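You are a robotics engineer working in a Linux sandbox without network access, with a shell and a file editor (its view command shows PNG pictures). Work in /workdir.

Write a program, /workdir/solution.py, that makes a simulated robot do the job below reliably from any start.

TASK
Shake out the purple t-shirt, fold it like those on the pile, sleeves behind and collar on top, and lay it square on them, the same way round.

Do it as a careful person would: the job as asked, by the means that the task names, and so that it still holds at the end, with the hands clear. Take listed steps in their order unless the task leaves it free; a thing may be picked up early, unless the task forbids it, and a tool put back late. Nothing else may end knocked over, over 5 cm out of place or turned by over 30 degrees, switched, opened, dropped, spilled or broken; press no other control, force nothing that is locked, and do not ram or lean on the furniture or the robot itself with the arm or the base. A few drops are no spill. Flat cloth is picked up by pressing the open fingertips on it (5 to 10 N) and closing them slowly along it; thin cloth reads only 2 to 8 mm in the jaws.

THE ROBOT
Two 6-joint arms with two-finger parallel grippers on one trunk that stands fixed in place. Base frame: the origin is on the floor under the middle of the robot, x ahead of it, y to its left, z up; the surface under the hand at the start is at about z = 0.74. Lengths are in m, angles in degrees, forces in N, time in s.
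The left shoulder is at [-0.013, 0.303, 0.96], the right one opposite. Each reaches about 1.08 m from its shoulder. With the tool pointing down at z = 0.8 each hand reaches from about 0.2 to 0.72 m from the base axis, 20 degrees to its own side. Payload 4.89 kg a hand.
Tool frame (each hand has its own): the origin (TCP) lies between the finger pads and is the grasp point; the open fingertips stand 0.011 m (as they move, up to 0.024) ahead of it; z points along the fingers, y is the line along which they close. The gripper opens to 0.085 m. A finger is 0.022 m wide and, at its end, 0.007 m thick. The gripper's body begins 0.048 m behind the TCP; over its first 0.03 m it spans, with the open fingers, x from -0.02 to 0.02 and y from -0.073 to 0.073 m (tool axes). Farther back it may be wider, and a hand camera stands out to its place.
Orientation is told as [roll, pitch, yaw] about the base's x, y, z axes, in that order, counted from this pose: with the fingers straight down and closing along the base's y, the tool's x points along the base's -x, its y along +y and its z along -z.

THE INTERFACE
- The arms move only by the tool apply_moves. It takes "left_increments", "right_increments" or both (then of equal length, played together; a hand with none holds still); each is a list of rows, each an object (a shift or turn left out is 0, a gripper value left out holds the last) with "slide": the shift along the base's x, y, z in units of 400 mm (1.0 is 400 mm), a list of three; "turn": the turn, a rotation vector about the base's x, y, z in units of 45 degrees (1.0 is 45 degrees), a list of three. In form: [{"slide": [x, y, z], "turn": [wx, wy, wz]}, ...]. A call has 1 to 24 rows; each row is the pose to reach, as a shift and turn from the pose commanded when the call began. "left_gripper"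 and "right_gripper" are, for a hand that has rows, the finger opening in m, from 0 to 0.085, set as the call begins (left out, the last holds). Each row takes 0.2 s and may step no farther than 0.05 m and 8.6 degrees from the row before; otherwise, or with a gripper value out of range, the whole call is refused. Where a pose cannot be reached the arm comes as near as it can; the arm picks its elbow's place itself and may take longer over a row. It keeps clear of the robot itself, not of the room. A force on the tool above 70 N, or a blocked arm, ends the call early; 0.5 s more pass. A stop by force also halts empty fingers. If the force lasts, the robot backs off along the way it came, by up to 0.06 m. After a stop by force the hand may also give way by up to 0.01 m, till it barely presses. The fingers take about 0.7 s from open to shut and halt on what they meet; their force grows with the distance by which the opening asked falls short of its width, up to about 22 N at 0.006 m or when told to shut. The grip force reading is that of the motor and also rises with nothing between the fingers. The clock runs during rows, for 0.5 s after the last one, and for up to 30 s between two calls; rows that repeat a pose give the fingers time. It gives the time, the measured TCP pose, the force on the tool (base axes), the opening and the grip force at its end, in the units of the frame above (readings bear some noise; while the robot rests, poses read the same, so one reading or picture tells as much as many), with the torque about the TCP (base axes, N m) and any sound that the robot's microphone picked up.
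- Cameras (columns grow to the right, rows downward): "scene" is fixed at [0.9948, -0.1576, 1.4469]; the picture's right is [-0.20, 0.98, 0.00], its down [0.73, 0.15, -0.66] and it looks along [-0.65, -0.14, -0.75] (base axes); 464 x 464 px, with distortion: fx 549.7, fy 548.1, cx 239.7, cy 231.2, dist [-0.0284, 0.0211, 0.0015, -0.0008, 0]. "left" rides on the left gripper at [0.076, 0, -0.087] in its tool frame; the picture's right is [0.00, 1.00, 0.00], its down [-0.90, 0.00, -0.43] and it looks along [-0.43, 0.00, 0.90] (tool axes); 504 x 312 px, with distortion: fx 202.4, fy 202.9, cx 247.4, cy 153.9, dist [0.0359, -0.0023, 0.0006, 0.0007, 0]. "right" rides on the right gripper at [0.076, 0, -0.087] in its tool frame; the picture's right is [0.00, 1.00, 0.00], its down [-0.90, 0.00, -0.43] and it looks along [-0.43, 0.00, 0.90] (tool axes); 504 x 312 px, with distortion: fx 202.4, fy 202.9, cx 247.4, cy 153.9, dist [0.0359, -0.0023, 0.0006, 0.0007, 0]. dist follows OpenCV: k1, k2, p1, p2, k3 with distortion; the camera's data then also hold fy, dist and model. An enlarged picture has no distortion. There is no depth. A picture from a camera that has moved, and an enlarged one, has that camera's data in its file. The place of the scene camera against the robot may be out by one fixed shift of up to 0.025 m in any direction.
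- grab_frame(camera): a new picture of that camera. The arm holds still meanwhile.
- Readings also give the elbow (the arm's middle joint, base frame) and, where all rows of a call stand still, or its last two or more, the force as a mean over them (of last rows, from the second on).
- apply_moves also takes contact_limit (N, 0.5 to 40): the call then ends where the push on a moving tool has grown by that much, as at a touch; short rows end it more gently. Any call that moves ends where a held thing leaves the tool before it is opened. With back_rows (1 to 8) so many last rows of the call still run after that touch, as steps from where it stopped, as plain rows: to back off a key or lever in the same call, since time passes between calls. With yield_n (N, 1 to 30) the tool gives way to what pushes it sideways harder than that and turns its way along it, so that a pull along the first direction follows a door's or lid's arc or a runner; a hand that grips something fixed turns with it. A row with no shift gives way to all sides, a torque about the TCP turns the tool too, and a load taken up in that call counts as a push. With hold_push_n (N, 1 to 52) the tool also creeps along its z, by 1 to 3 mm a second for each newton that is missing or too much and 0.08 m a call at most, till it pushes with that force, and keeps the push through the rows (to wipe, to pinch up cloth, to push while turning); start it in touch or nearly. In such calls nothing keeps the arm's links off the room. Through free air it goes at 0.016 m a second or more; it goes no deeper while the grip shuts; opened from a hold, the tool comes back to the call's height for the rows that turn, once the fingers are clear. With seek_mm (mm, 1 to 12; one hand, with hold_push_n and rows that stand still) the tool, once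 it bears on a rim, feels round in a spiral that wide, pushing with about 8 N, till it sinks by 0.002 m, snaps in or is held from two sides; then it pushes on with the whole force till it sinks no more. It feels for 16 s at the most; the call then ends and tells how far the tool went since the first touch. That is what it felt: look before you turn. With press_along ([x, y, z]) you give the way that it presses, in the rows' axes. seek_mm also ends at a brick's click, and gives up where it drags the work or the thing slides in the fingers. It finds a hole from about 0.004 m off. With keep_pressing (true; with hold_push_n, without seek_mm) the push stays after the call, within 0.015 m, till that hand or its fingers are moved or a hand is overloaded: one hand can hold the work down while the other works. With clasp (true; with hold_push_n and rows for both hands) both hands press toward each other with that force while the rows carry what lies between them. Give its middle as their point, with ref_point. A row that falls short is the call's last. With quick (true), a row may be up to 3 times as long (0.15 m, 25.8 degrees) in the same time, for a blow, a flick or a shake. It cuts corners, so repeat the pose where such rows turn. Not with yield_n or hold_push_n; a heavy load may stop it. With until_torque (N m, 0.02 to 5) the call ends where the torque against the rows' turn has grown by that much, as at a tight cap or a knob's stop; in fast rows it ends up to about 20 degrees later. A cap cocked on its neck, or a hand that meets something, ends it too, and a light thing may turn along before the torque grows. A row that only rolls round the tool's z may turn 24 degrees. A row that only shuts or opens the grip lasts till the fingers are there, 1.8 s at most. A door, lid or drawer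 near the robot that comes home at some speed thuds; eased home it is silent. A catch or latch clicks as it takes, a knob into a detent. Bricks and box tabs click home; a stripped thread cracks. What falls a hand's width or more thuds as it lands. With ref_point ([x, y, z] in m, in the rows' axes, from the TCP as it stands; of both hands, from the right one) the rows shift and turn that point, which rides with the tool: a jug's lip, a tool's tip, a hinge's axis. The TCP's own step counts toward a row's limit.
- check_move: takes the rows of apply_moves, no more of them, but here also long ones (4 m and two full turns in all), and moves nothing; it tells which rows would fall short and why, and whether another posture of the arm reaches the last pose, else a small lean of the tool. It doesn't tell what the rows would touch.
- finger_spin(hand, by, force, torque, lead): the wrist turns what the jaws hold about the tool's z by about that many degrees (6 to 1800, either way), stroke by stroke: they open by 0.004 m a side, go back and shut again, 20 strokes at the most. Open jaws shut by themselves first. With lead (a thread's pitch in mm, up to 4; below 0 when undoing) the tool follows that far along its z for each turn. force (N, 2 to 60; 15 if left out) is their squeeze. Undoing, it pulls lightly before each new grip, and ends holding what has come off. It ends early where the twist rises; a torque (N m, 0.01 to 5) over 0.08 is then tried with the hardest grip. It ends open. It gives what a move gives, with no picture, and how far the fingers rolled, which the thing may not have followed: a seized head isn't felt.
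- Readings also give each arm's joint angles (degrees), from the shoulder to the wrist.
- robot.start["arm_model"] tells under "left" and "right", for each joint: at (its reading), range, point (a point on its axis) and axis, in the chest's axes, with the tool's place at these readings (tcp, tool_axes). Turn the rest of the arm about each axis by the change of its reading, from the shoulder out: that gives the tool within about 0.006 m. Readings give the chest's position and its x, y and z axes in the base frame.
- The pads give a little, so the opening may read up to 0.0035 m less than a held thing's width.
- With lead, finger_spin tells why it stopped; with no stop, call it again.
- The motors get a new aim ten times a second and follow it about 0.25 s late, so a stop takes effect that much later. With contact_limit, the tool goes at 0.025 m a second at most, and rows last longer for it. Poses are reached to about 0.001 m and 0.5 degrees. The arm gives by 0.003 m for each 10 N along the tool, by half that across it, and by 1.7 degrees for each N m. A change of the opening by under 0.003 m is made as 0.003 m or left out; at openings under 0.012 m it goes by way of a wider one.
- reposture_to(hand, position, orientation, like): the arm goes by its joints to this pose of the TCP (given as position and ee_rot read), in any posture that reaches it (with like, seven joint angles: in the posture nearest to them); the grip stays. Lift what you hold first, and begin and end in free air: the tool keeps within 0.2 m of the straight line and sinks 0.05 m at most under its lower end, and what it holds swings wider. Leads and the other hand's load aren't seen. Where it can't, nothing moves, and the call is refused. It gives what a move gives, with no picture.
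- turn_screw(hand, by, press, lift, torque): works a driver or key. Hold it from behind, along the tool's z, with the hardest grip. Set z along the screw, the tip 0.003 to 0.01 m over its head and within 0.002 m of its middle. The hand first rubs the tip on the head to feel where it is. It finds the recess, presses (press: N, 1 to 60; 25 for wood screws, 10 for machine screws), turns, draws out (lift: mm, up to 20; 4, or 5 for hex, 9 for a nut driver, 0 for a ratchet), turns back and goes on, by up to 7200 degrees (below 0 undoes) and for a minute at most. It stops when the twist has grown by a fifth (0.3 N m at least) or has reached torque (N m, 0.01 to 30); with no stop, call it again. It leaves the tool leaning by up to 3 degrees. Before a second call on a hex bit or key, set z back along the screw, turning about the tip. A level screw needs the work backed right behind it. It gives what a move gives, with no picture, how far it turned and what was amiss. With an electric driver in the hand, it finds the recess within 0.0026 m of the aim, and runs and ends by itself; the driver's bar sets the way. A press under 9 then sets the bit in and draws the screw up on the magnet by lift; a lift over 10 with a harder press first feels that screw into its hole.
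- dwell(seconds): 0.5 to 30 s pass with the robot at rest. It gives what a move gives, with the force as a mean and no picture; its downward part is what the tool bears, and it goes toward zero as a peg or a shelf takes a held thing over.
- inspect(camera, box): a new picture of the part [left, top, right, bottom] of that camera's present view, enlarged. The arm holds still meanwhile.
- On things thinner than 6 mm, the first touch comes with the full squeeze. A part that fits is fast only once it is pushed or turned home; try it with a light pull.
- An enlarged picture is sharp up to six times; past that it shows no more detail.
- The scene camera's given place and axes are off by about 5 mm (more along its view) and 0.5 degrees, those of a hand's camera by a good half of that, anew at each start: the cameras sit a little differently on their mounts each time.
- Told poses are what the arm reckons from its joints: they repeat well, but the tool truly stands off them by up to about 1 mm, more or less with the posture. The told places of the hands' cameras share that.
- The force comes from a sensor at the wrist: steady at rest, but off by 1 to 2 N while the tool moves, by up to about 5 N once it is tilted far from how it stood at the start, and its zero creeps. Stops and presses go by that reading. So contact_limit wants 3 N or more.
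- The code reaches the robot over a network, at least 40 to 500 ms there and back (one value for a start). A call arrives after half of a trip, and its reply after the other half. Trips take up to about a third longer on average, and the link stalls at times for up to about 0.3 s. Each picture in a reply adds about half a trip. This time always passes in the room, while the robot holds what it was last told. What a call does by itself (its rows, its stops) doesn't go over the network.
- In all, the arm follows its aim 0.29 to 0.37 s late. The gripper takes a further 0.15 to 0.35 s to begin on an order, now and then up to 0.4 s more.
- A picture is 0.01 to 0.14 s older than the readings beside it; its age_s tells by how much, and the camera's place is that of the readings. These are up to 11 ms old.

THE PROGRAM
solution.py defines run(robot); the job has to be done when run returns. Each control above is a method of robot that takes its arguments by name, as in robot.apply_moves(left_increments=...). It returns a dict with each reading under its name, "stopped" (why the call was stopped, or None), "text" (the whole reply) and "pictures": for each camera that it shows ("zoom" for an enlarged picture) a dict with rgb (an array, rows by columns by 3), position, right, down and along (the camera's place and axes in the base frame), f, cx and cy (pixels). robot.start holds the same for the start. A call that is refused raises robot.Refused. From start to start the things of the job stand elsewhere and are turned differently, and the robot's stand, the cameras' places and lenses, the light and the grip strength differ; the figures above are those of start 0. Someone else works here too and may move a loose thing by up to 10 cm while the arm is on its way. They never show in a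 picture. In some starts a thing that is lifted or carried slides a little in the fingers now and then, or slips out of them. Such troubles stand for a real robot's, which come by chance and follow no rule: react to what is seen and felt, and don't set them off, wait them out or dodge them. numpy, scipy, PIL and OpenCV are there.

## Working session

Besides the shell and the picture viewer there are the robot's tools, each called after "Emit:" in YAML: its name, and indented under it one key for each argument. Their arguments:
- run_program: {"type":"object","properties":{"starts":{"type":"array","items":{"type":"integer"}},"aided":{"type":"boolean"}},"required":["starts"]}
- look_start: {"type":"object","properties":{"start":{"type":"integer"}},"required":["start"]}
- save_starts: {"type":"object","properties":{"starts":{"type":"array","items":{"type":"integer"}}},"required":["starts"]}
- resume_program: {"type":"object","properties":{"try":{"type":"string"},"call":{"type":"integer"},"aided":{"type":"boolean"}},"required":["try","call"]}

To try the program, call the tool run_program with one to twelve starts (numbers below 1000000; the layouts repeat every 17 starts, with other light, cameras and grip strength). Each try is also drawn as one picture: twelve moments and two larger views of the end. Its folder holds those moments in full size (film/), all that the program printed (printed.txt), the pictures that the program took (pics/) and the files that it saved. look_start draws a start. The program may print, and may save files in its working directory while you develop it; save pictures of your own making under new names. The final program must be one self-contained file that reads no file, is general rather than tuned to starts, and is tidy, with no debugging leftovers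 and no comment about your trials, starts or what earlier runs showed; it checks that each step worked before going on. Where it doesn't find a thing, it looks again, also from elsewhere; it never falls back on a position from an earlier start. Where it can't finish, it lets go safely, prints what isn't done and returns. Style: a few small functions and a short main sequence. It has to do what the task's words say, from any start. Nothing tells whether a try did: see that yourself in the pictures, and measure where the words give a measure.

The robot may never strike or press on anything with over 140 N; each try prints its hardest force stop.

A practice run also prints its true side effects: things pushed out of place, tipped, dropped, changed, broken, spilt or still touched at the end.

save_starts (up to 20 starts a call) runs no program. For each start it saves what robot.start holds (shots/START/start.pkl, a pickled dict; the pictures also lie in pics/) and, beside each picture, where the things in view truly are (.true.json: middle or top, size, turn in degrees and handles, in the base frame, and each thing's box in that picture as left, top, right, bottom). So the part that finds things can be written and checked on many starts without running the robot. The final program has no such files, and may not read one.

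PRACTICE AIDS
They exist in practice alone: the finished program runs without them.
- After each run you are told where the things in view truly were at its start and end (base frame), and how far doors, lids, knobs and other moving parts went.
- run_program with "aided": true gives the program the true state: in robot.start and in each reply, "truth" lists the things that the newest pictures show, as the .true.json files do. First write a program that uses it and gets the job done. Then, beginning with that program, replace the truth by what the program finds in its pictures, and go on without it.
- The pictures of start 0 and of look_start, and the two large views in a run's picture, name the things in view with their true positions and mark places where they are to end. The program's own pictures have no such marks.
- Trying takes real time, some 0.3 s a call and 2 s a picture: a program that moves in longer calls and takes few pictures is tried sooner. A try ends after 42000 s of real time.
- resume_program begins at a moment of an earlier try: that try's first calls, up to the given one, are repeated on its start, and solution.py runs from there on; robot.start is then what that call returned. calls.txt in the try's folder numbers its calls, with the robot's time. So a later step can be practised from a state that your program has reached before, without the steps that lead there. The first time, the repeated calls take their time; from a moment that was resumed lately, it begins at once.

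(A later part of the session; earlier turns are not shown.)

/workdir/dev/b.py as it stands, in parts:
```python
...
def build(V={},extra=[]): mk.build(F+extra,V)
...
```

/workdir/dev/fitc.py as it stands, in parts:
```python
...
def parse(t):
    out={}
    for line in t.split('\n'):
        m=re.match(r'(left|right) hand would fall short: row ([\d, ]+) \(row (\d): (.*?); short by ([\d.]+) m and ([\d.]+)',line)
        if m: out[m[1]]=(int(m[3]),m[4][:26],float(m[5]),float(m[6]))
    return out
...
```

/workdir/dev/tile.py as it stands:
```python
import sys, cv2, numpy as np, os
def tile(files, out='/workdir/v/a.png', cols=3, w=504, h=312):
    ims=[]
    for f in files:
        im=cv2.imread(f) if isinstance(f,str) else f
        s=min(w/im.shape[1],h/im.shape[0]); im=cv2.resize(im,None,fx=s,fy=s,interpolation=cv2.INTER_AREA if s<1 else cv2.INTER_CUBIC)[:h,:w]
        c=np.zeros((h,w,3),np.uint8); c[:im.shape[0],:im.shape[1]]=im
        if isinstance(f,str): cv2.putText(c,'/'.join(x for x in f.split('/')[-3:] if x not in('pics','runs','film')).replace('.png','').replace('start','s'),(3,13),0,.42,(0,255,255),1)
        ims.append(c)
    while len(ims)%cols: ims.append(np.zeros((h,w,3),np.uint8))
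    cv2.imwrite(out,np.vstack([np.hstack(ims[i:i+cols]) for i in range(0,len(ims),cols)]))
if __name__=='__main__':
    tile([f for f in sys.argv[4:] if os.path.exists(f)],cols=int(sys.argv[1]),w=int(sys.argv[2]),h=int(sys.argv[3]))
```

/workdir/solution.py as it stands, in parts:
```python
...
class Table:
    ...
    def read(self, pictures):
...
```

```bash
cd /workdir; cat dev/c4_fold.py; cat dev/mk.py; cat dev/vs.py; cat dev/mocks.sh; ls shots; ls runs
```

```text
# ---------------------------------------------------------------- folding

FOLD_LINE = 0.092


def arc(start, end, top, height, lean):
    """A way that turns cloth over from one point to another."""
    return [waypoint(start + k * (end - start), 0.004 + k * height + top * (1 - abs(2 * k - 1) ** 1.5),
                     k * lean * unit(end - start)) for k in np.arange(1, 7) / 6]


def follow(arms, cloth, frame, side):
    """Looks at the shirt again and finds its frame by the part of the outline that was left alone."""
    still = frame.local(cloth.outline[::4])
    still = still[side * still[:, 0] < 0.04]
    now = find(arms, "purple", frame.world([0, LENGTH / 2]), 0.008)
    shifts = [0, now.points.mean(0) - cloth.points.mean(0)]
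    frames = [fit(now, Frame(frame.origin + shift, frame.angle), still) for shift in shifts]
    frame = min(frames, key=lambda found: abs(gaps(now, found, still)).mean())
    if abs(gaps(now, frame, still)).mean() > 0.008:
        raise Spoiled("the shirt slid out of shape")
    return now, frame


def flap_spot(cloth, frame, side, zone):
    """Where to take hold of a side's hem corner or sleeve, and how far that part sticks out over the fold line."""
    points = frame.local(cloth.outline) * [side, 1]
    points = points[points[:, 1] < 0.14] if zone == "hem" else points[points[:, 1] >= 0.22]
    excess = points[:, 0].max() - FOLD_LINE
    if zone == "hem":
        points = points[points[:, 0] > FOLD_LINE + 0.5 * excess] if excess > 0 else points
        return points[np.argmax(points @ [1, -0.7])] + [-0.012, 0.012], excess
    return points[points[:, 0] > FOLD_LINE + excess - 0.012].mean(0) - [0.012, 0], excess


def plan_side_fold(table, frame, side, spots):
    """Turns the cloth at these spots, given as if on the left side, over that side's fold line."""
    def routes(hands, held):
        ways = []
        for point, (x, y) in zip(held, frame.local(held) * [side, 1]):
            goal = [side * min(2 * FOLD_LINE + 0.01 - x, 0.055 if len(spots) == 2 else V["reach"]), y if y > 0.15 else 0.012]
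            top = max(0.7 * (x - FOLD_LINE), 0.03 if len(spots) == 2 else V["top"])
            ways.append(arc(point, frame.world(goal), top, 0.022 if y > 0.15 else 0.012, 45))
        yield 0, ways

    return plan_carry([(frame.world([side * x, y]), -side * frame.x) for x, y in spots], routes, table.relief)


def fold_sides(arms, table, cloth, frame):
    """Folds both sides with their sleeves onto the back; gives what is seen then, and the frame."""
    for side in sorted((1, -1), key=lambda side: V["near_first"] * side * frame.x @ table.frame.y):
        for zones in V["order"]:
            spots, excesses = zip(*[flap_spot(cloth, frame, side, zone) for zone in zones])
            plan = plan_side_fold(table, frame, side, spots) if min(excesses) > 0.02 else None
            if plan:
                arms.carry(plan, stroke=0.04)
                cloth, frame = follow(arms, cloth, frame, side)
    return cloth, frame


def plan_half_fold(table, frame, spots):
    def routes(hands, held):
        yield 0, [arc(point, frame.world([x, y - V["half_travel"]]), 0.12, V["half_z"], 40) for point, (x, y) in zip(held, frame.local(held))]

    return plan_carry([(frame.world(spot), -frame.y) for spot in spots], routes, table.relief, V["half_bite"])


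def fold_in_half(arms, table, cloth, frame):
    """Brings the shoulders over to the hem, so that the collar and the print face up."""
    for depth in V["half_depth"] + np.array([0, 0.007, 0.015]):
        frame = fit(cloth, frame, np.vstack([HEM * 0.4, mirrored(polyline((FOLD_LINE, 0.04), (FOLD_LINE, 0.38)))]))
        x, y = frame.local(cloth.points).T
        spots = [[place, y[abs(x - place) < 0.008].max() - depth] for place in (V["half_x"], -V["half_x"])]
        held = arms.carry(plan_half_fold(table, frame, spots), thickness=0.006, force=9, stroke=V["half_stroke"])
        cloth = find(arms, "purple", frame.world([0, LENGTH / (4 if held else 2)]), 0.014)
        length = np.ptp(frame.local(cloth.outline)[:, 1])
        if length < 0.27:
            return cloth
        if length < np.ptp(y) - 0.03:
            break
    raise Spoiled("the shirt could not be folded in half")


# ---------------------------------------------------------------- laying it on the pile

def plan_move(table, package, goal, spots, inward, pull):
    """Draws the folded shirt by spots on one edge to the goal; pull: (distance left, height) at the way's end."""
    def routes(hands, held):
        start, back = goal.world(pull[0][0] * inward), goal.world(inward) - goal.origin
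        least = wrap(goal.angle - package.angle)
        for turn in [least] + [least - 360 * np.sign(least)] * int(abs(least) > 130):
            ways = []
            for local in package.local(held):
                way = [waypoint(package.world(local), 0.06)]
                way += [waypoint(Frame(package.origin + k * (start - package.origin), package.angle + k * turn).world(local),
                                 min(0.09 + 0.06 * k, pull[0][1]), turn=k * turn) for k in (0.2, 0.4, 0.6, 0.8, 1)]
                way += [waypoint(goal.world(local + short * inward), height, -40 * back * (1 - short / pull[1][0] * 0.7), turn)
                        for short, height in pull[1:]]
                ways.append(way)
            yield abs(turn) / 4, ways

    return plan_carry([(package.world(spot), package.world(way_in) - package.origin) for spot, way_in in spots], routes, table.relief)


def plan_staging(table, package, size):
    """Takes the folded shirt to a place beside the pile where it lies the same way round and both hands reach it."""
    frame = Frame([0, 0], table.pile.angle)
    crowding = at(table.crowding, table.spots[:, None] + frame.world(mirrored([[0.1, 0.12], [0.1, 0], [0.1, -0.12]])))
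    cost = 3000 * crowding.max(1) + 100 * norm(table.spots - table.pile.world([0.3, 0]))
    cost += pair_strain(*(table.spots + frame.world([-0.08, y]) for y in (-0.09, 0.09)))
    goal, plans = Frame(table.spots[cost.argmin()], frame.angle), []
    for inward in np.array([[1.0, 0], [-1, 0], [0, 1]]):
        along = left_of(inward) * (size / 2 - 0.028)
        spots = [(end * along - inward * (size / 2 - 0.013), inward) for end in (1, -1)]
        plans.append(plan_move(table, package, goal, spots, inward, [(0.11, 0.11), (0.06, 0.07), (0.025, 0.04), (0, 0.025)]))
    return min(filter(None, plans), key=lambda plan: plan.cost, default=None), goal


def plan_stacking(table, package, size):
    """Draws the folded shirt by its right edge onto the pile."""
    (right, near), across, along = -size / 2, np.array([1.0, 0]), np.array([0, 1.0])
    pull = [(0.225, 0.12), (0.11, 0.125), (0.04, 0.10), (0, 0.075)]
    collar_end = [right + 0.013, -near - 0.035], across
    for fold_end in [([right + 0.013, near + 0.025], across)] + [([right + x, near + 0.013], along) for x in (0.04, 0.07, 0.1)]:
        plan = plan_move(table, package, table.pile, [fold_end, collar_end], across, pull)
        if plan and (fold_end[1] is across or abs(wrap(package.angle - table.pile.angle)) < 20):
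            return plan


def stack(arms, table, cloth):
    for _ in range(4):
        package, size = rectangle(cloth)
        table.find_pile(arms)
        plan = plan_stacking(table, package, size)
        if plan and arms.carry(plan, thickness=0.014, force=12, stroke=-V["stack_stroke"]):
            return find(arms, "purple", table.pile.origin, PILE_HEIGHT + 0.014)
        if plan is None:
            plan, package = plan_staging(table, package, size)
            arms.carry(plan, thickness=0.014, force=12, stroke=-V["stack_stroke"])
        cloth = find(arms, "purple", package.origin, 0.014)
    raise Spoiled("the folded shirt could not be taken to the pile")


def run(robot):
    arms = Arms(robot)
    try:
        table = Table(arms)
        cloth, frame = shake_out(arms, table)
        cloth, frame = fold_sides(arms, table, cloth, frame)
        cloth = fold_in_half(arms, table, cloth, frame)
        rectangle(stack(arms, table, cloth))
    except Unfinished as reason:
        print("Not done:", reason)
    arms.travel({}, opening=0.085)
import pickle
def key(k):
    sc=pickle.load(open(f'/workdir/shots/{k}/start.pkl','rb'))['pictures']['scene']; return str(round(float(sc['f'])+float(sc['position'][0]),3))
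def build(files,V):
    D={key(k):dict(v,start=k) for k,v in V.items()}; assert len(D)==len(V)
    open('/workdir/solution.py','w').write(''.join(open('/workdir/dev/'+f).read() for f in files)+'VARIANTS = '+repr(D)+'\n'); print(list(V))
import sys,glob; sys.path.insert(0,'/workdir/dev')
from tile import *
run=sys.argv[1]; cols=int(sys.argv[2]); w=int(sys.argv[3]); rows=[]; skip=int(sys.argv[4])
for s in sys.argv[5:]:
    fs=sorted(glob.glob(f'/workdir/runs/{run}_start{s}/**/v[0-9]*.png',recursive=True))[skip:][-cols:] if skip<0 else sorted(glob.glob(f'/workdir/runs/{run}_start{s}/**/v[0-9]*.png',recursive=True))[skip:skip+cols]
    for f in fs:
        im=cv2.imread(f); im=np.clip(im*(200/max(60,np.percentile(im,90))),0,255).astype(np.uint8); cv2.putText(im,s+' '+os.path.basename(f)[1:-4],(3,18),0,.65,(0,0,255),2); rows.append(im)
    rows+=[np.zeros((w,w,3),np.uint8)]*(-len(fs)%cols)
tile(rows,cols=cols,w=w,h=w)
export OMP_NUM_THREADS=1; cd /workdir
(for k in "$@"; do python3 dev/mock2.py $k; done > /tmp/m1.txt 2>&1 ) & ( for k in "$@"; do python3 dev/mock2.py $k up; done > /tmp/m2.txt 2>&1); wait; cat /tmp/m1.txt /tmp/m2.txt | tr -d "'" | sort -n -s -k1,1
0
1
10
103
108
11
12
120
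125
13
137
14
142
15
154
159
16
171
176
18
188
193
2
205
23
3
35
4
40
5
52
57
6
69
7
74
8
86
9
91
002_start1
003_start1
004_start1
004_start15
004_start5
005_start1
007_start1
007_start103
007_start120
007_start137
007_start154
007_start171
007_start18
007_start188
007_start35
007_start52
007_start69
007_start86
009_start1
009_start103
009_start120
009_start18
009_start23
009_start35
009_start40
009_start52
009_start57
009_start6
009_start69
009_start86
010_start1
010_start18
010_start23
010_start40
010_start57
010_start6
011_start0
011_start10
011_start11
011_start12
011_start13
011_start2
011_start3
011_start4
011_start5
011_start7
011_start8
011_start9
012_start1
012_start14
012_start15
012_start16
012_start21
012_start22
012_start24
012_start27
012_start29
012_start6
013_start1
013_start6
014_start0
014_start1
014_start10
014_start13
014_start16
014_start2
014_start3
014_start4
014_start5
014_start6
014_start7
014_start8
015_start2
```

Emit:
save_starts:
  starts: [17,19,20,21,22,24,25,26,27,28,29,30,31,32,33]

```text
shots/17: start.pkl, pics/000_scene.true.json, pics/000_right.true.json, pics/000_left.true.json
shots/19: start.pkl, pics/000_scene.true.json, pics/000_right.true.json, pics/000_left.true.json
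shots/20: start.pkl, pics/000_scene.true.json, pics/000_right.true.json, pics/000_left.true.json
shots/21: start.pkl, pics/000_scene.true.json, pics/000_right.true.json, pics/000_left.true.json
shots/22: start.pkl, pics/000_scene.true.json, pics/000_right.true.json, pics/000_left.true.json
shots/24: start.pkl, pics/000_scene.true.json, pics/000_right.true.json, pics/000_left.true.json
shots/25: start.pkl, pics/000_scene.true.json, pics/000_right.true.json, pics/000_left.true.json
shots/26: start.pkl, pics/000_scene.true.json, pics/000_right.true.json, pics/000_left.true.json
shots/27: start.pkl, pics/000_scene.true.json, pics/000_right.true.json, pics/000_left.true.json
shots/28: start.pkl, pics/000_scene.true.json, pics/000_right.true.json, pics/000_left.true.json
shots/29: start.pkl, pics/000_scene.true.json, pics/000_right.true.json, pics/000_left.true.json
shots/30: start.pkl, pics/000_scene.true.json, pics/000_right.true.json, pics/000_left.true.json
shots/31: start.pkl, pics/000_scene.true.json, pics/000_right.true.json, pics/000_left.true.json
shots/32: start.pkl, pics/000_scene.true.json, pics/000_right.true.json, pics/000_left.true.json
shots/33: start.pkl, pics/000_scene.true.json, pics/000_right.true.json, pics/000_left.true.json
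```

```bash
cd /workdir; cat > /tmp/b16.py <<'E'
import sys; sys.path.insert(0,'/workdir/dev'); import b
SH=[["hem","sleeve"],["sleeve"],["hem"],["sleeve"],["hem"]]; HS=[["hem","sleeve"],["hem"],["sleeve"],["hem"],["sleeve"]]
A=dict(hem_in=[1,0],hem_bite=.04,hem_stroke=.03); B=dict(hem_in=[1,1],hem_bite=.04,hem_stroke=.03,hem_inset=[.012,.012])
C=dict(hem_in=[0,1],hem_bite=.025,hem_inset=[.014,.010],hem_stroke=.03); D=dict(hem_in=[1,0],hem_bite=.028,hem_stroke=.02,hem_inset=[.010,.014])
V={17:dict(A,order=SH,top=.06),18:dict(A,half_stroke=.04),19:dict(B,order=SH,top=.085),20:dict(B,half_bite=.05,half_depth=.02),
21:dict(C,order=HS,top=.085),22:dict(C,half_x=.06,half_stroke=.02),23:dict(D,order=SH,top=.075,reach=.03),24:dict(D,stack_stroke=.015),
25:dict(A,order=HS,top=.075,reach=.03,near_first=-1),26:dict(B,order=SH,top=.05,near_first=-1,stack_stroke=0),28:dict(D,order=SH,top=.085,near_first=-1),29:dict(A,order=SH,top=.07,half_travel=.40)}
b.build(V)
E
python3 /tmp/b16.py; python3 -c "import ast;ast.parse(open('/workdir/solution.py').read())"
```

```text
[17, 18, 19, 20, 21, 22, 23, 24, 25, 26, 28, 29]
```

Emit:
run_program:
  starts: [17,18,19,20,21,22,23,24,25,26,28,29]
  aided: true

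```text
start 17: the program ran to its end; ended at 406 s after 138 calls; force stops 0; side effects: none; picture: runs/017_start17/film.png
truly, at the start (base frame, m): purple t-shirt middle [0.731, -0.352, 0.775], its own corners (two of the hem, then the upper outer ends) [[0.767, -0.326, 0.741], [0.746, -0.375, 0.742], [0.656, -0.44, 0.741], [0.718, -0.283, 0.741]], the middle of its top edge [0.71, -0.372, 0.796], 18% lying open; folded pink t-shirt middle [0.453, -0.656, 0.771], turned -153.0 degrees; folded yellow t-shirt middle [0.45, -0.659, 0.75], turned -154.0 degrees
truly, at the end (base frame, m): purple t-shirt middle [0.794, -0.4, 0.757], its own corners (two of the hem, then the upper outer ends) [[0.746, -0.35, 0.742], [0.836, -0.232, 0.742], [0.75, -0.228, 0.741], [0.906, -0.598, 0.753]], the middle of its top edge [0.847, -0.415, 0.763], 37% lying open; folded pink t-shirt middle [0.453, -0.656, 0.771], turned -153.0 degrees; folded yellow t-shirt middle [0.45, -0.659, 0.75], turned -154.0 degrees
Not done: cap

start 18: the program ran to its end; ended at 406 s after 122 calls; force stops 2, the hardest at 95 N; side effects: none; picture: runs/017_start18/film.png
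truly, at the start (base frame, m): purple t-shirt middle [0.669, 0.165, 0.772], its own corners (two of the hem, then the upper outer ends) [[0.59, 0.159, 0.741], [0.662, 0.168, 0.741], [0.718, 0.066, 0.741], [0.614, 0.241, 0.741]], the middle of its top edge [0.753, 0.141, 0.745], 20% lying open; folded pink t-shirt middle [0.685, -0.235, 0.771], turned -121.0 degrees; washing tub middle [0.624, 0.552, 0.782], turned -97.0 degrees; folded yellow t-shirt middle [0.682, -0.236, 0.75], turned -122.0 degrees; gingham towel middle [1.001, 0.504, 0.761], its own corners [[0.99, 0.529, 0.741], [1.072, 0.379, 0.746], [0.933, 0.4, 0.741], [0.963, 0.668, 0.743]], 21% lying open
truly, at the end (base frame, m): purple t-shirt middle [0.737, 0.116, 0.749], its own corners (two of the hem, then the upper outer ends) [[0.819, -0.083, 0.753], [0.522, 0.024, 0.743], [0.671, 0.334, 0.749], [0.695, 0.123, 0.748]], the middle of its top edge [0.889, 0.242, 0.745], 62% lying open; washing tub middle [0.624, 0.552, 0.782], turned -97.0 degrees; folded pink t-shirt middle [0.685, -0.235, 0.771], turned -121.0 degrees; folded yellow t-shirt middle [0.682, -0.236, 0.75], turned -122.0 degrees
Not done: cap

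start 19: the program ran to its end; ended at 269 s after 134 calls; force stops 0; side effects: none; picture: runs/017_start19/film.png
truly, at the start (base frame, m): purple t-shirt middle [0.678, -0.335, 0.775], its own corners (two of the hem, then the upper outer ends) [[0.642, -0.361, 0.741], [0.663, -0.312, 0.742], [0.752, -0.247, 0.741], [0.69, -0.404, 0.741]], the middle of its top edge [0.699, -0.315, 0.796], 19% lying open; folded pink t-shirt middle [0.417, -0.608, 0.771], turned -134.0 degrees; folded yellow t-shirt middle [0.417, -0.613, 0.75], turned -135.0 degrees
truly, at the end (base frame, m): purple t-shirt middle [0.352, -0.635, 0.794], its own corners (two of the hem, then the upper outer ends) [[0.465, -0.634, 0.794], [0.385, -0.751, 0.79], [0.29, -0.671, 0.792], [0.378, -0.595, 0.79]], the middle of its top edge [0.431, -0.709, 0.785], 29% lying open; folded pink t-shirt middle [0.382, -0.639, 0.771], turned -133.0 degrees; folded yellow t-shirt middle [0.405, -0.624, 0.75], turned -136.0 degrees

start 20: the program ran to its end; ended at 337 s after 122 calls; force stops 2, the hardest at 113 N; side effects: none; picture: runs/017_start20/film.png
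truly, at the start (base frame, m): purple t-shirt middle [0.716, 0.218, 0.775], its own corners (two of the hem, then the upper outer ends) [[0.723, 0.262, 0.741], [0.743, 0.212, 0.742], [0.726, 0.102, 0.741], [0.658, 0.258, 0.741]], the middle of its top edge [0.715, 0.188, 0.796], 18% lying open; washing tub middle [0.711, 0.566, 0.782], turned -110.0 degrees; folded pink t-shirt middle [0.706, -0.168, 0.771], turned -120.0 degrees; folded yellow t-shirt middle [0.704, -0.168, 0.75], turned -121.0 degrees
truly, at the end (base frame, m): purple t-shirt middle [0.693, -0.124, 0.788], its own corners (two of the hem, then the upper outer ends) [[0.799, -0.106, 0.763], [0.711, -0.113, 0.79], [0.759, -0.142, 0.783], [0.708, -0.056, 0.785]], the middle of its top edge [0.794, -0.178, 0.783], 29% lying open; washing tub middle [0.711, 0.566, 0.782], turned -110.0 degrees

start 21: the program ran to its end; ended at 221 s after 96 calls; force stops 0; side effects: none; picture: runs/017_start21/film.png
truly, at the start (base frame, m): purple t-shirt middle [0.696, -0.387, 0.775], its own corners (two of the hem, then the upper outer ends) [[0.732, -0.361, 0.741], [0.71, -0.411, 0.742], [0.621, -0.476, 0.741], [0.683, -0.318, 0.741]], the middle of its top edge [0.675, -0.408, 0.796], 18% lying open; folded pink t-shirt middle [0.442, -0.67, 0.771], turned -123.0 degrees; folded yellow t-shirt middle [0.447, -0.672, 0.75], turned -124.0 degrees
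truly, at the end (base frame, m): purple t-shirt middle [0.747, -0.371, 0.751], its own corners (two of the hem, then the upper outer ends) [[0.874, -0.218, 0.769], [0.922, -0.276, 0.76], [0.71, -0.419, 0.759], [0.626, -0.402, 0.751]], the middle of its top edge [0.62, -0.506, 0.742], 46% lying open; folded pink t-shirt middle [0.442, -0.67, 0.771], turned -123.0 degrees; folded yellow t-shirt middle [0.447, -0.672, 0.75], turned -124.0 degrees
Not done: the shirt could not be folded in half

start 22: the program ran to its end; ended at 344 s after 115 calls; force stops 0; side effects: none; picture: runs/017_start22/film.png
truly, at the start (base frame, m): purple t-shirt middle [0.616, 0.168, 0.775], its own corners (two of the hem, then the upper outer ends) [[0.623, 0.212, 0.741], [0.643, 0.162, 0.742], [0.626, 0.052, 0.741], [0.558, 0.208, 0.741]], the middle of its top edge [0.615, 0.138, 0.796], 18% lying open; washing tub middle [0.602, 0.562, 0.782], turned -78.0 degrees; folded pink t-shirt middle [0.585, -0.243, 0.771], turned -71.0 degrees; folded yellow t-shirt middle [0.589, -0.245, 0.75], turned -72.0 degrees
truly, at the end (base frame, m): purple t-shirt middle [0.554, -0.234, 0.788], its own corners (two of the hem, then the upper outer ends) [[0.627, -0.156, 0.783], [0.66, -0.252, 0.796], [0.527, -0.262, 0.787], [0.537, -0.176, 0.777]], the middle of its top edge [0.658, -0.212, 0.791], 27% lying open; washing tub middle [0.602, 0.562, 0.782], turned -78.0 degrees; folded pink t-shirt middle [0.601, -0.275, 0.771], turned -67.0 degrees; folded yellow t-shirt middle [0.594, -0.256, 0.75], turned -71.0 degrees

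start 23: the program ran to its end; ended at 243 s after 103 calls; force stops 0; side effects: none; picture: runs/017_start23/film.png
truly, at the start (base frame, m): purple t-shirt middle [0.696, -0.25, 0.772], its own corners (two of the hem, then the upper outer ends) [[0.636, -0.199, 0.741], [0.693, -0.243, 0.741], [0.661, -0.354, 0.741], [0.711, -0.158, 0.741]], the middle of its top edge [0.739, -0.327, 0.745], 20% lying open; folded pink t-shirt middle [0.38, -0.522, 0.771], turned -121.0 degrees; folded yellow t-shirt middle [0.384, -0.524, 0.75], turned -122.0 degrees
truly, at the end (base frame, m): purple t-shirt middle [0.361, -0.518, 0.787], its own corners (two of the hem, then the upper outer ends) [[0.49, -0.532, 0.786], [0.439, -0.614, 0.799], [0.367, -0.493, 0.795], [0.34, -0.433, 0.783]], the middle of its top edge [0.436, -0.581, 0.788], 28% lying open; folded pink t-shirt middle [0.356, -0.576, 0.771], turned -120.0 degrees; folded yellow t-shirt middle [0.37, -0.556, 0.75], turned -122.0 degrees

start 24: the program ran to its end; ended at 274 s after 99 calls; force stops 0; side effects: none; picture: runs/017_start24/film.png
truly, at the start (base frame, m): purple t-shirt middle [0.666, 0.242, 0.775], its own corners (two of the hem, then the upper outer ends) [[0.659, 0.198, 0.741], [0.639, 0.248, 0.742], [0.657, 0.357, 0.741], [0.724, 0.202, 0.741]], the middle of its top edge [0.667, 0.271, 0.796], 19% lying open; washing tub middle [0.638, 0.634, 0.782], turned -99.0 degrees; folded pink t-shirt middle [0.668, -0.132, 0.771], turned -75.0 degrees; folded yellow t-shirt middle [0.673, -0.131, 0.75], turned -76.0 degrees
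truly, at the end (base frame, m): purple t-shirt middle [0.606, -0.115, 0.786], its own corners (two of the hem, then the upper outer ends) [[0.641, -0.011, 0.755], [0.648, -0.038, 0.782], [0.652, -0.099, 0.789], [0.53, -0.073, 0.757]], the middle of its top edge [0.732, -0.104, 0.783], 31% lying open; washing tub middle [0.638, 0.634, 0.782], turned -99.0 degrees

start 25: the program ran to its end; ended at 212 s after 89 calls; force stops 0; side effects: none; picture: runs/017_start25/film.png
truly, at the start (base frame, m): purple t-shirt middle [0.677, -0.331, 0.772], its own corners (two of the hem, then the upper outer ends) [[0.738, -0.382, 0.741], [0.68, -0.338, 0.741], [0.713, -0.227, 0.741], [0.663, -0.423, 0.741]], the middle of its top edge [0.635, -0.254, 0.745], 20% lying open; folded pink t-shirt middle [0.412, -0.58, 0.771], turned -113.0 degrees; folded yellow t-shirt middle [0.412, -0.586, 0.75], turned -114.0 degrees
truly, at the end (base frame, m): purple t-shirt middle [0.706, -0.363, 0.75], its own corners (two of the hem, then the upper outer ends) [[0.879, -0.236, 0.765], [0.9, -0.309, 0.757], [0.631, -0.44, 0.759], [0.624, -0.363, 0.764]], the middle of its top edge [0.534, -0.446, 0.742], 48% lying open; folded pink t-shirt middle [0.412, -0.58, 0.771], turned -113.0 degrees; folded yellow t-shirt middle [0.412, -0.586, 0.75], turned -114.0 degrees
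Not done: the shirt could not be folded in half

start 26: the program ran to its end; ended at 380 s after 152 calls; force stops 0; side effects: none; picture: runs/017_start26/film.png
truly, at the start (base frame, m): purple t-shirt middle [0.677, -0.331, 0.772], its own corners (two of the hem, then the upper outer ends) [[0.738, -0.382, 0.741], [0.68, -0.338, 0.741], [0.713, -0.227, 0.741], [0.663, -0.423, 0.741]], the middle of its top edge [0.635, -0.254, 0.745], 20% lying open; folded pink t-shirt middle [0.452, -0.6, 0.771], turned -121.0 degrees; folded yellow t-shirt middle [0.456, -0.602, 0.75], turned -122.0 degrees
truly, at the end (base frame, m): purple t-shirt middle [0.439, -0.578, 0.785], its own corners (two of the hem, then the upper outer ends) [[0.563, -0.56, 0.759], [0.532, -0.652, 0.796], [0.431, -0.597, 0.786], [0.41, -0.502, 0.781]], the middle of its top edge [0.523, -0.638, 0.797], 30% lying open; folded pink t-shirt middle [0.435, -0.633, 0.771], turned -110.0 degrees; folded yellow t-shirt middle [0.442, -0.619, 0.75], turned -116.0 degrees

start 28: the program ran to its end; ended at 275 s after 115 calls; force stops 0; side effects: none; picture: runs/017_start28/film.png
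truly, at the start (base frame, m): purple t-shirt middle [0.731, -0.281, 0.775], its own corners (two of the hem, then the upper outer ends) [[0.767, -0.255, 0.741], [0.746, -0.305, 0.742], [0.656, -0.37, 0.741], [0.718, -0.212, 0.741]], the middle of its top edge [0.71, -0.302, 0.796], 18% lying open; folded pink t-shirt middle [0.447, -0.571, 0.771], turned -147.0 degrees; folded yellow t-shirt middle [0.44, -0.579, 0.75], turned -148.0 degrees
truly, at the end (base frame, m): purple t-shirt middle [0.441, -0.527, 0.785], its own corners (two of the hem, then the upper outer ends) [[0.559, -0.564, 0.763], [0.493, -0.535, 0.763], [0.384, -0.546, 0.792], [0.453, -0.452, 0.756]], the middle of its top edge [0.482, -0.629, 0.783], 27% lying open; folded pink t-shirt middle [0.417, -0.598, 0.771], turned -134.0 degrees; folded yellow t-shirt middle [0.424, -0.593, 0.75], turned -141.0 degrees

start 29: the program ran to its end; ended at 408 s after 143 calls; force stops 5, the hardest at 155 N; side effects: none; picture: runs/017_start29/film.png
truly, at the start (base frame, m): purple t-shirt middle [0.731, -0.281, 0.775], its own corners (two of the hem, then the upper outer ends) [[0.767, -0.255, 0.741], [0.746, -0.305, 0.742], [0.656, -0.37, 0.741], [0.718, -0.212, 0.741]], the middle of its top edge [0.71, -0.302, 0.796], 18% lying open; folded pink t-shirt middle [0.477, -0.58, 0.771], turned -113.0 degrees; folded yellow t-shirt middle [0.476, -0.586, 0.75], turned -114.0 degrees
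truly, at the end (base frame, m): purple t-shirt middle [0.792, -0.322, 0.753], its own corners (two of the hem, then the upper outer ends) [[0.814, -0.367, 0.744], [0.857, -0.534, 0.752], [0.668, -0.301, 0.749], [0.733, -0.148, 0.741]], the middle of its top edge [0.868, -0.169, 0.764], 43% lying open; folded pink t-shirt middle [0.477, -0.58, 0.771], turned -113.0 degrees; folded yellow t-shirt middle [0.476, -0.586, 0.75], turned -114.0 degrees
Not done: cap
```

```bash
cd /workdir; ls runs | tail -30; for s in 17 18 19 20 21 22 23 24 25 26 28 29; do echo "== $s"; grep -E "STOP|SHORT|FORCE|TRAVEL" runs/017_start$s/log.txt | cut -c1-260; done; python3 dev/vs.py 017 14 140 0 17 18 19 20 21 22 23 24 25 26 28 29
```

```text
012_start27
012_start29
012_start6
013_start1
013_start6
014_start0
014_start1
014_start10
014_start13
014_start16
014_start2
014_start3
014_start4
014_start5
014_start6
014_start7
014_start8
015_start2
017_start17
017_start18
017_start19
017_start20
017_start21
017_start22
017_start23
017_start24
017_start25
017_start26
017_start28
017_start29
== 17
== 18
 205.0    SHORT 80 right hand out of reach, approached as far as the arm can: row 7 (row 7: the arm would meet the other arm; short by 0.047 m and 10.0 degrees)
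 205.0    FORCE 80 54
 235.4    STOP 81 stopped in row 2 (left hand): the force on the tool passed its limit at 86 N (the readings are from after the stop) (hand on the other arm); the comma
 235.4    SHORT 81 right hand out of reach, approached as far as the arm can: row 1 (row 1: the arm would meet the other arm; short by 0.083 m and 15.0 degrees)
 236.6    SHORT 82 left hand out of reach, approached as far as the arm can: row 2 (row 2: the arm would meet the other arm; short by 0.012 m and 1.0 degrees)
 236.6    SHORT 82 right hand out of reach, approached as far as the arm can: row 2 (row 2: the arm would meet the other arm; short by 0.034 m and 7.0 degrees)
 236.6    FORCE 82 59
 238.4    STOP 83 stopped in row 2 (left hand): the force on the tool passed its limit at 95 N (the readings are from after the stop) (hand on the other arm); the comma
 238.4    SHORT 83 right hand out of reach, approached as far as the arm can: row 1 (row 1: the arm would meet the other arm; short by 0.107 m and 18.0 degrees)
== 19
 216.2    SHORT 89 left hand out of reach, approached as far as the arm can: row 2 (row 2: the arm would meet the other arm; short by 0.1 m and 5.0 degrees)
 218.0    SHORT 90 left hand out of reach, approached as far as the arm can: row 1 (row 1: the arm would meet the other arm; short by 0.1 m and 5.0 degrees)
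 218.9    SHORT 91 left hand out of reach, approached as far as the arm can: row 1 (row 1: the arm would meet the other arm; short by 0.1 m and 5.0 degrees)
 219.9    SHORT 92 left hand out of reach, approached as far as the arm can: row 1 (row 1: the arm would meet the other arm; short by 0.1 m and 5.0 degrees)
 220.9    SHORT 93 right hand out of reach, approached as far as the arm can: row 2 (row 2: the arm would meet the other arm; short by 0.09 m and 12.0 degrees)
 222.7    SHORT 94 right hand out of reach, approached as far as the arm can: row 1 (row 1: the arm would meet the other arm; short by 0.09 m and 12.0 degrees)
 223.7    SHORT 95 right hand out of reach, approached as far as the arm can: row 1 (row 1: the arm would meet the other arm; short by 0.09 m and 12.0 degrees)
 224.7    SHORT 96 right hand out of reach, approached as far as the arm can: row 1 (row 1: the arm would meet the other arm; short by 0.09 m and 12.0 degrees)
 225.7    SHORT 97 left hand out of reach, approached as far as the arm can: row 2 (row 2: the arm would meet the other arm; short by 0.1 m and 5.0 degrees)
 226.9    SHORT 98 left hand out of reach, approached as far as the arm can: row 1 (row 1: the arm would meet the other arm; short by 0.1 m and 5.0 degrees)
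 227.8    SHORT 99 left hand out of reach, approached as far as the arm can: row 1 (row 1: the arm would meet the other arm; short by 0.1 m and 5.0 degrees)
 228.8    SHORT 100 left hand out of reach, approached as far as the arm can: row 1 (row 1: the arm would meet the other arm; short by 0.1 m and 5.0 degrees)
 229.8    SHORT 101 right hand out of reach, approached as far as the arm can: row 2 (row 2: the arm would meet the other arm; short by 0.09 m and 12.0 degrees)
 230.9    SHORT 102 right hand out of reach, approached as far as the arm can: row 1 (row 1: the arm would meet the other arm; short by 0.09 m and 12.0 degrees)
 231.9    SHORT 103 right hand out of reach, approached as far as the arm can: row 1 (row 1: the arm would meet the other arm; short by 0.09 m and 12.0 degrees)
 232.9    SHORT 104 right hand out of reach, approached as far as the arm can: row 1 (row 1: the arm would meet the other arm; short by 0.09 m and 12.0 degrees)
 233.9    SHORT 105 left hand out of reach, approached as far as the arm can: row 2 (row 2: the arm would meet the other arm; short by 0.1 m and 5.0 degrees)
 235.1    SHORT 106 left hand out of reach, approached as far as the arm can: row 1 (row 1: the arm would meet the other arm; short by 0.092 m and 5.0 degrees)
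 236.2    SHORT 107 left hand out of reach, approached as far as the arm can: row 1 (row 1: the arm would meet the other arm; short by 0.09 m and 5.0 degrees)
 237.3    SHORT 108 left hand out of reach, approached as far as the arm can: row 2 (row 2: the arm would meet the other arm; short by 0.03 m and 2.0 degrees)
 238.8    SHORT 109 right hand out of reach, approached as far as the arm can: row 2 (row 2: the arm would meet the other arm; short by 0.076 m and 8.0 degrees)
 240.0    SHORT 110 right hand out of reach, approached as far as the arm can: row 1 (row 1: the arm would meet the other arm; short by 0.087 m and 9.0 degrees)
 241.0    SHORT 111 right hand out of reach, approached as far as the arm can: row 1 (row 1: the arm would meet the other arm; short by 0.087 m and 9.0 degrees)
 241.9    SHORT 112 right hand out of reach, approached as far as the arm can: row 1 (row 1: the arm would meet the other arm; short by 0.087 m and 9.0 degrees)
 242.9    TRAVEL FAILED {'right': ([0.337, -0.608, 0.48, 4.135, -2.81, -34.2], [0.391, -0.629, 0.231, 17.858, 20.645, -25.897])}
 242.9    SHORT 114 left hand out of reach, approached as far as the arm can: row 2 (row 2: the arm would meet the other arm; short by 0.099 m and 5.0 degrees)
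 244.4    SHORT 115 left hand out of reach, approached as far as the arm can: row 1 (row 1: the arm would meet the other arm; short by 0.099 m and 5.0 degrees)
 245.4    SHORT 116 left hand out of reach, approached as far as the arm can: row 1 (row 1: the arm would meet the other arm; short by 0.099 m and 5.0 degrees)
 246.4    SHORT 117 left hand out of reach, approached as far as the arm can: row 1 (row 1: the arm would meet the other arm; short by 0.099 m and 5.0 degrees)
 247.4    SHORT 118 right hand out of reach, approached as far as the arm can: row 2 (row 2: the arm would meet the other arm; short by 0.061 m and 16.0 degrees)
 248.5    SHORT 119 right hand out of reach, approached as far as the arm can: row 1 (row 1: the arm would meet the other arm; short by 0.061 m and 16.0 degrees)
 249.6    SHORT 120 right hand out of reach, approached as far as the arm can: row 1 (row 1: the arm would meet the other arm; short by 0.061 m and 16.0 degrees)
 250.6    SHORT 121 right hand out of reach, approached as far as the arm can: row 1 (row 1: the arm would meet the other arm; short by 0.061 m and 16.0 degrees)
 251.6    SHORT 122 left hand out of reach, approached as far as the arm can: row 2 (row 2: the arm would meet the other arm; short by 0.099 m and 5.0 degrees)
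 252.8    SHORT 123 left hand out of reach, approached as far as the arm can: row 1 (row 1: the arm would meet the other arm; short by 0.099 m and 5.0 degrees)
 253.7    SHORT 124 left hand out of reach, approached as far as the arm can: row 1 (row 1: the arm would meet the other arm; short by 0.099 m and 5.0 degrees)
 254.7    SHORT 125 left hand out of reach, approached as far as the arm can: row 1 (row 1: the arm would meet the other arm; short by 0.099 m and 5.0 degrees)
 255.7    SHORT 126 right hand out of reach, approached as far as the arm can: row 2 (row 2: the arm would meet the other arm; short by 0.061 m and 16.0 degrees)
 256.9    SHORT 127 right hand out of reach, approached as far as the arm can: row 1 (row 1: the arm would meet the other arm; short by 0.061 m and 16.0 degrees)
 257.9    SHORT 128 right hand out of reach, approached as far as the arm can: row 1 (row 1: the arm would meet the other arm; short by 0.061 m and 16.0 degrees)
 258.9    SHORT 129 right hand out of reach, approached as far as the arm can: row 1 (row 1: the arm would meet the other arm; short by 0.061 m and 16.0 degrees)
 259.9    SHORT 130 left hand out of reach, approached as far as the arm can: row 2 (row 2: the arm would meet the other arm; short by 0.099 m and 5.0 degrees)
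== 20
 113.4    SHORT 50 right hand out of reach, approached as far as the arm can: row 9 (row 9: the arm would meet the other arm; short by 0.046 m and 12.0 degrees)
 113.4    FORCE 50 23
 146.3    STOP 51 stopped in row 2 (left hand): the force on the tool passed its limit at 113 N (the readings are from after the stop) (hand on the other arm); the comm
 147.5    STOP 52 stopped in row 4 (left hand): the force on the tool passed its limit at 110 N (the readings are from after the stop) (hand on the other arm); the comm
 170.1    SHORT 58 left hand out of reach, approached as far as the arm can: row 4 (row 4: the arm would meet the other arm; short by 0.01 m and 4.0 degrees)
 221.6    SHORT 78 left hand out of reach, approached as far as the arm can: row 9 (row 9: the arm would meet the other arm; short by 0.011 m and 2.0 degrees)
 239.9    SHORT 85 right hand out of reach, approached as far as the arm can: row 1 (row 1: the arm would meet the other arm; short by 0.012 m and 0.0 degrees)
== 21
== 22
 176.0    SHORT 59 right hand out of reach, approached as far as the arm can: row 5 (row 5: the arm would meet the other arm; short by 0.003 m and 0.0 degrees)
 208.1    STOP 60 stopped in row 1 (left hand): the arm was blocked (arm near the other arm); the commanded pose is now the measured one
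 208.1    SHORT 60 left hand out of reach, approached as far as the arm can: row 1 (row 1: the arm would meet the other arm; short by 0.068 m and 11.0 degrees)
 208.1    SHORT 60 right hand out of reach, approached as far as the arm can: row 1 (row 1: the arm would meet the other arm; short by 0.098 m and 6.0 degrees)
 209.0    STOP 61 stopped in row 2 (left hand): the arm was blocked (arm near the other arm); the commanded pose is now the measured one
 209.0    SHORT 61 left hand out of reach, approached as far as the arm can: row 2 (row 2: the arm would meet the other arm; short by 0.043 m and 11.0 degrees)
 209.0    SHORT 61 right hand out of reach, approached as far as the arm can: row 2 (row 2: the arm would meet the other arm; short by 0.088 m and 6.0 degrees)
 212.5    SHORT 63 left hand out of reach, approached as far as the arm can: row 8 (row 8: the arm would meet the other arm; short by 0.021 m and 3.0 degrees)
 212.5    SHORT 63 right hand out of reach, approached as far as the arm can: row 8 (row 8: the arm would meet the other arm; short by 0.012 m and 1.0 degrees)
== 23
 117.1    STOP 46 stopped in row 9 (left hand): the arm was blocked (arm near the other arm); the commanded pose is now the measured one
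 117.1    SHORT 46 left hand out of reach, approached as far as the arm can: row 9 (row 9: the arm would meet the other arm; short by 0.083 m and 16.0 degrees)
 117.1    SHORT 46 right hand out of reach, approached as far as the arm can: row 9 (row 9: the arm would meet the other arm; short by 0.042 m and 3.0 degrees)
 122.0    SHORT 47 left hand out of reach, approached as far as the arm can: row 3 (row 3: the arm would meet the other arm; short by 0.098 m and 19.0 degrees)
 122.0    SHORT 47 right hand out of reach, approached as far as the arm can: row 3 (row 3: the arm would meet the other arm; short by 0.042 m and 3.0 degrees)
 123.4    SHORT 48 right hand out of reach, approached as far as the arm can: row 1 (row 1: the arm would meet the other arm; short by 0.062 m and 1.0 degrees)
 135.1    SHORT 54 left hand out of reach, approached as far as the arm can: row 7 (row 7: the arm would meet the other arm; short by 0.003 m and 0.0 degrees)
 138.8    SHORT 55 left hand out of reach, approached as far as the arm can: row 1 (row 1: the arm would meet the other arm; short by 0.073 m and 0.0 degrees)
 140.5    SHORT 56 left hand out of reach, approached as far as the arm can: row 1 (row 1: the arm would meet the other arm; short by 0.096 m and 17.0 degrees)
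 141.6    SHORT 57 left hand out of reach, approached as far as the arm can: row 1 (row 1: the arm would meet the other arm; short by 0.105 m and 18.0 degrees)
 142.6    SHORT 58 left hand out of reach, approached as far as the arm can: row 1 (row 1: the arm would meet the other arm; short by 0.105 m and 18.0 degrees)
 143.7    SHORT 59 left hand out of reach, approached as far as the arm can: row 1 (row 1: the arm would meet the other arm; short by 0.105 m and 18.0 degrees)
 229.5    SHORT 97 left hand out of reach, approached as far as the arm can: row 4 (row 4: the arm would meet the other arm; short by 0.011 m and 0.0 degrees)
 229.5    SHORT 97 right hand out of reach, approached as far as the arm can: row 4 (row 4: the arm would meet the other arm; short by 0.008 m and 0.0 degrees)
 231.7    SHORT 98 left hand out of reach, approached as far as the arm can: row 1 (row 1: the arm would meet the other arm; short by 0.023 m and 0.0 degrees)
 232.7    SHORT 99 left hand out of reach, approached as far as the arm can: row 1 (row 1: the arm would meet the other arm; short by 0.069 m and 0.0 degrees)
== 24
== 25
 193.3    SHORT 79 left hand out of reach, approached as far as the arm can: row 1 (row 1: the arm would meet the other arm; short by 0.05 m and 0.0 degrees)
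== 26
 265.5    SHORT 105 left hand out of reach, approached as far as the arm can: row 8 (row 8: the arm would meet the other arm; short by 0.013 m and 1.0 degrees)
 265.5    SHORT 105 right hand out of reach, approached as far as the arm can: row 8 (row 8: the arm would meet the other arm; short by 0.012 m and 1.0 degrees)
 283.4    SHORT 112 left hand out of reach, approached as far as the arm can: row 2 (row 2: the arm would meet the other arm; short by 0.076 m and 3.0 degrees)
 285.5    SHORT 113 left hand out of reach, approached as far as the arm can: row 1 (row 1: the arm would meet the other arm; short by 0.101 m and 4.0 degrees)
 286.6    SHORT 114 left hand out of reach, approached as far as the arm can: row 1 (row 1: the arm would meet the other arm; short by 0.101 m and 4.0 degrees)
 287.6    SHORT 115 left hand out of reach, approached as far as the arm can: row 1 (row 1: the arm would meet the other arm; short by 0.101 m and 4.0 degrees)
== 28
 262.2    STOP 110 stopped in row 5 (left hand): the arm was blocked (arm near the other arm); the commanded pose is now the measured one
 264.8    SHORT 111 left hand out of reach, approached as far as the arm can: row 1 (row 1: the arm would meet the other arm; short by 0.055 m and 0.0 degrees)
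== 29
 155.2    STOP 58 stopped in row 2 (left hand): the force on the tool passed its limit at 70 N (the readings are from after the stop); the commanded pose is now the mea
 179.5    STOP 64 stopped in row 5 (left hand): the force on the tool passed its limit at 133 N (the readings are from after the stop); the commanded pose is now the me
 184.0    STOP 66 stopped in row 11 (left hand): the force on the tool passed its limit at 155 N (the readings are from after the stop); the commanded pose is now the m
 187.0    TRAVEL FAILED {'right': ([0.989, -0.269, 0.076, -9.073, -7.854, 40.881], [0.988, -0.267, 0.086, -8.195, -7.34, 40.819]), 'left': ([0.819, -0.081, 0.075, -4.536, -3.927, -139.119], [0.815, -0.081, 0.085, -3.817, -4.459, -139.354])}
 196.1    STOP 71 stopped in row 11 (left hand): the force on the tool passed its limit at 141 N (the readings are from after the stop); the commanded pose is now the m
 209.5    STOP 72 stopped in row 5 (left hand): the force on the tool passed its limit at 134 N (the readings are from after the stop); the commanded pose is now the me
 217.0    TRAVEL FAILED {'right': ([0.989, -0.271, 0.076, -9.042, -7.89, 41.109], [0.988, -0.271, 0.077, -9.363, -7.977, 40.889]), 'left': ([0.821, -0.085, 0.075, -4.521, -3.945, -138.891], [0.819, -0.086, 0.085, -4.474, -4.302, -138.884])}
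 377.7    SHORT 133 left hand out of reach, approached as far as the arm can: row 9 (row 9: the arm would meet the other arm; short by 0.009 m and 1.0 degrees)
```

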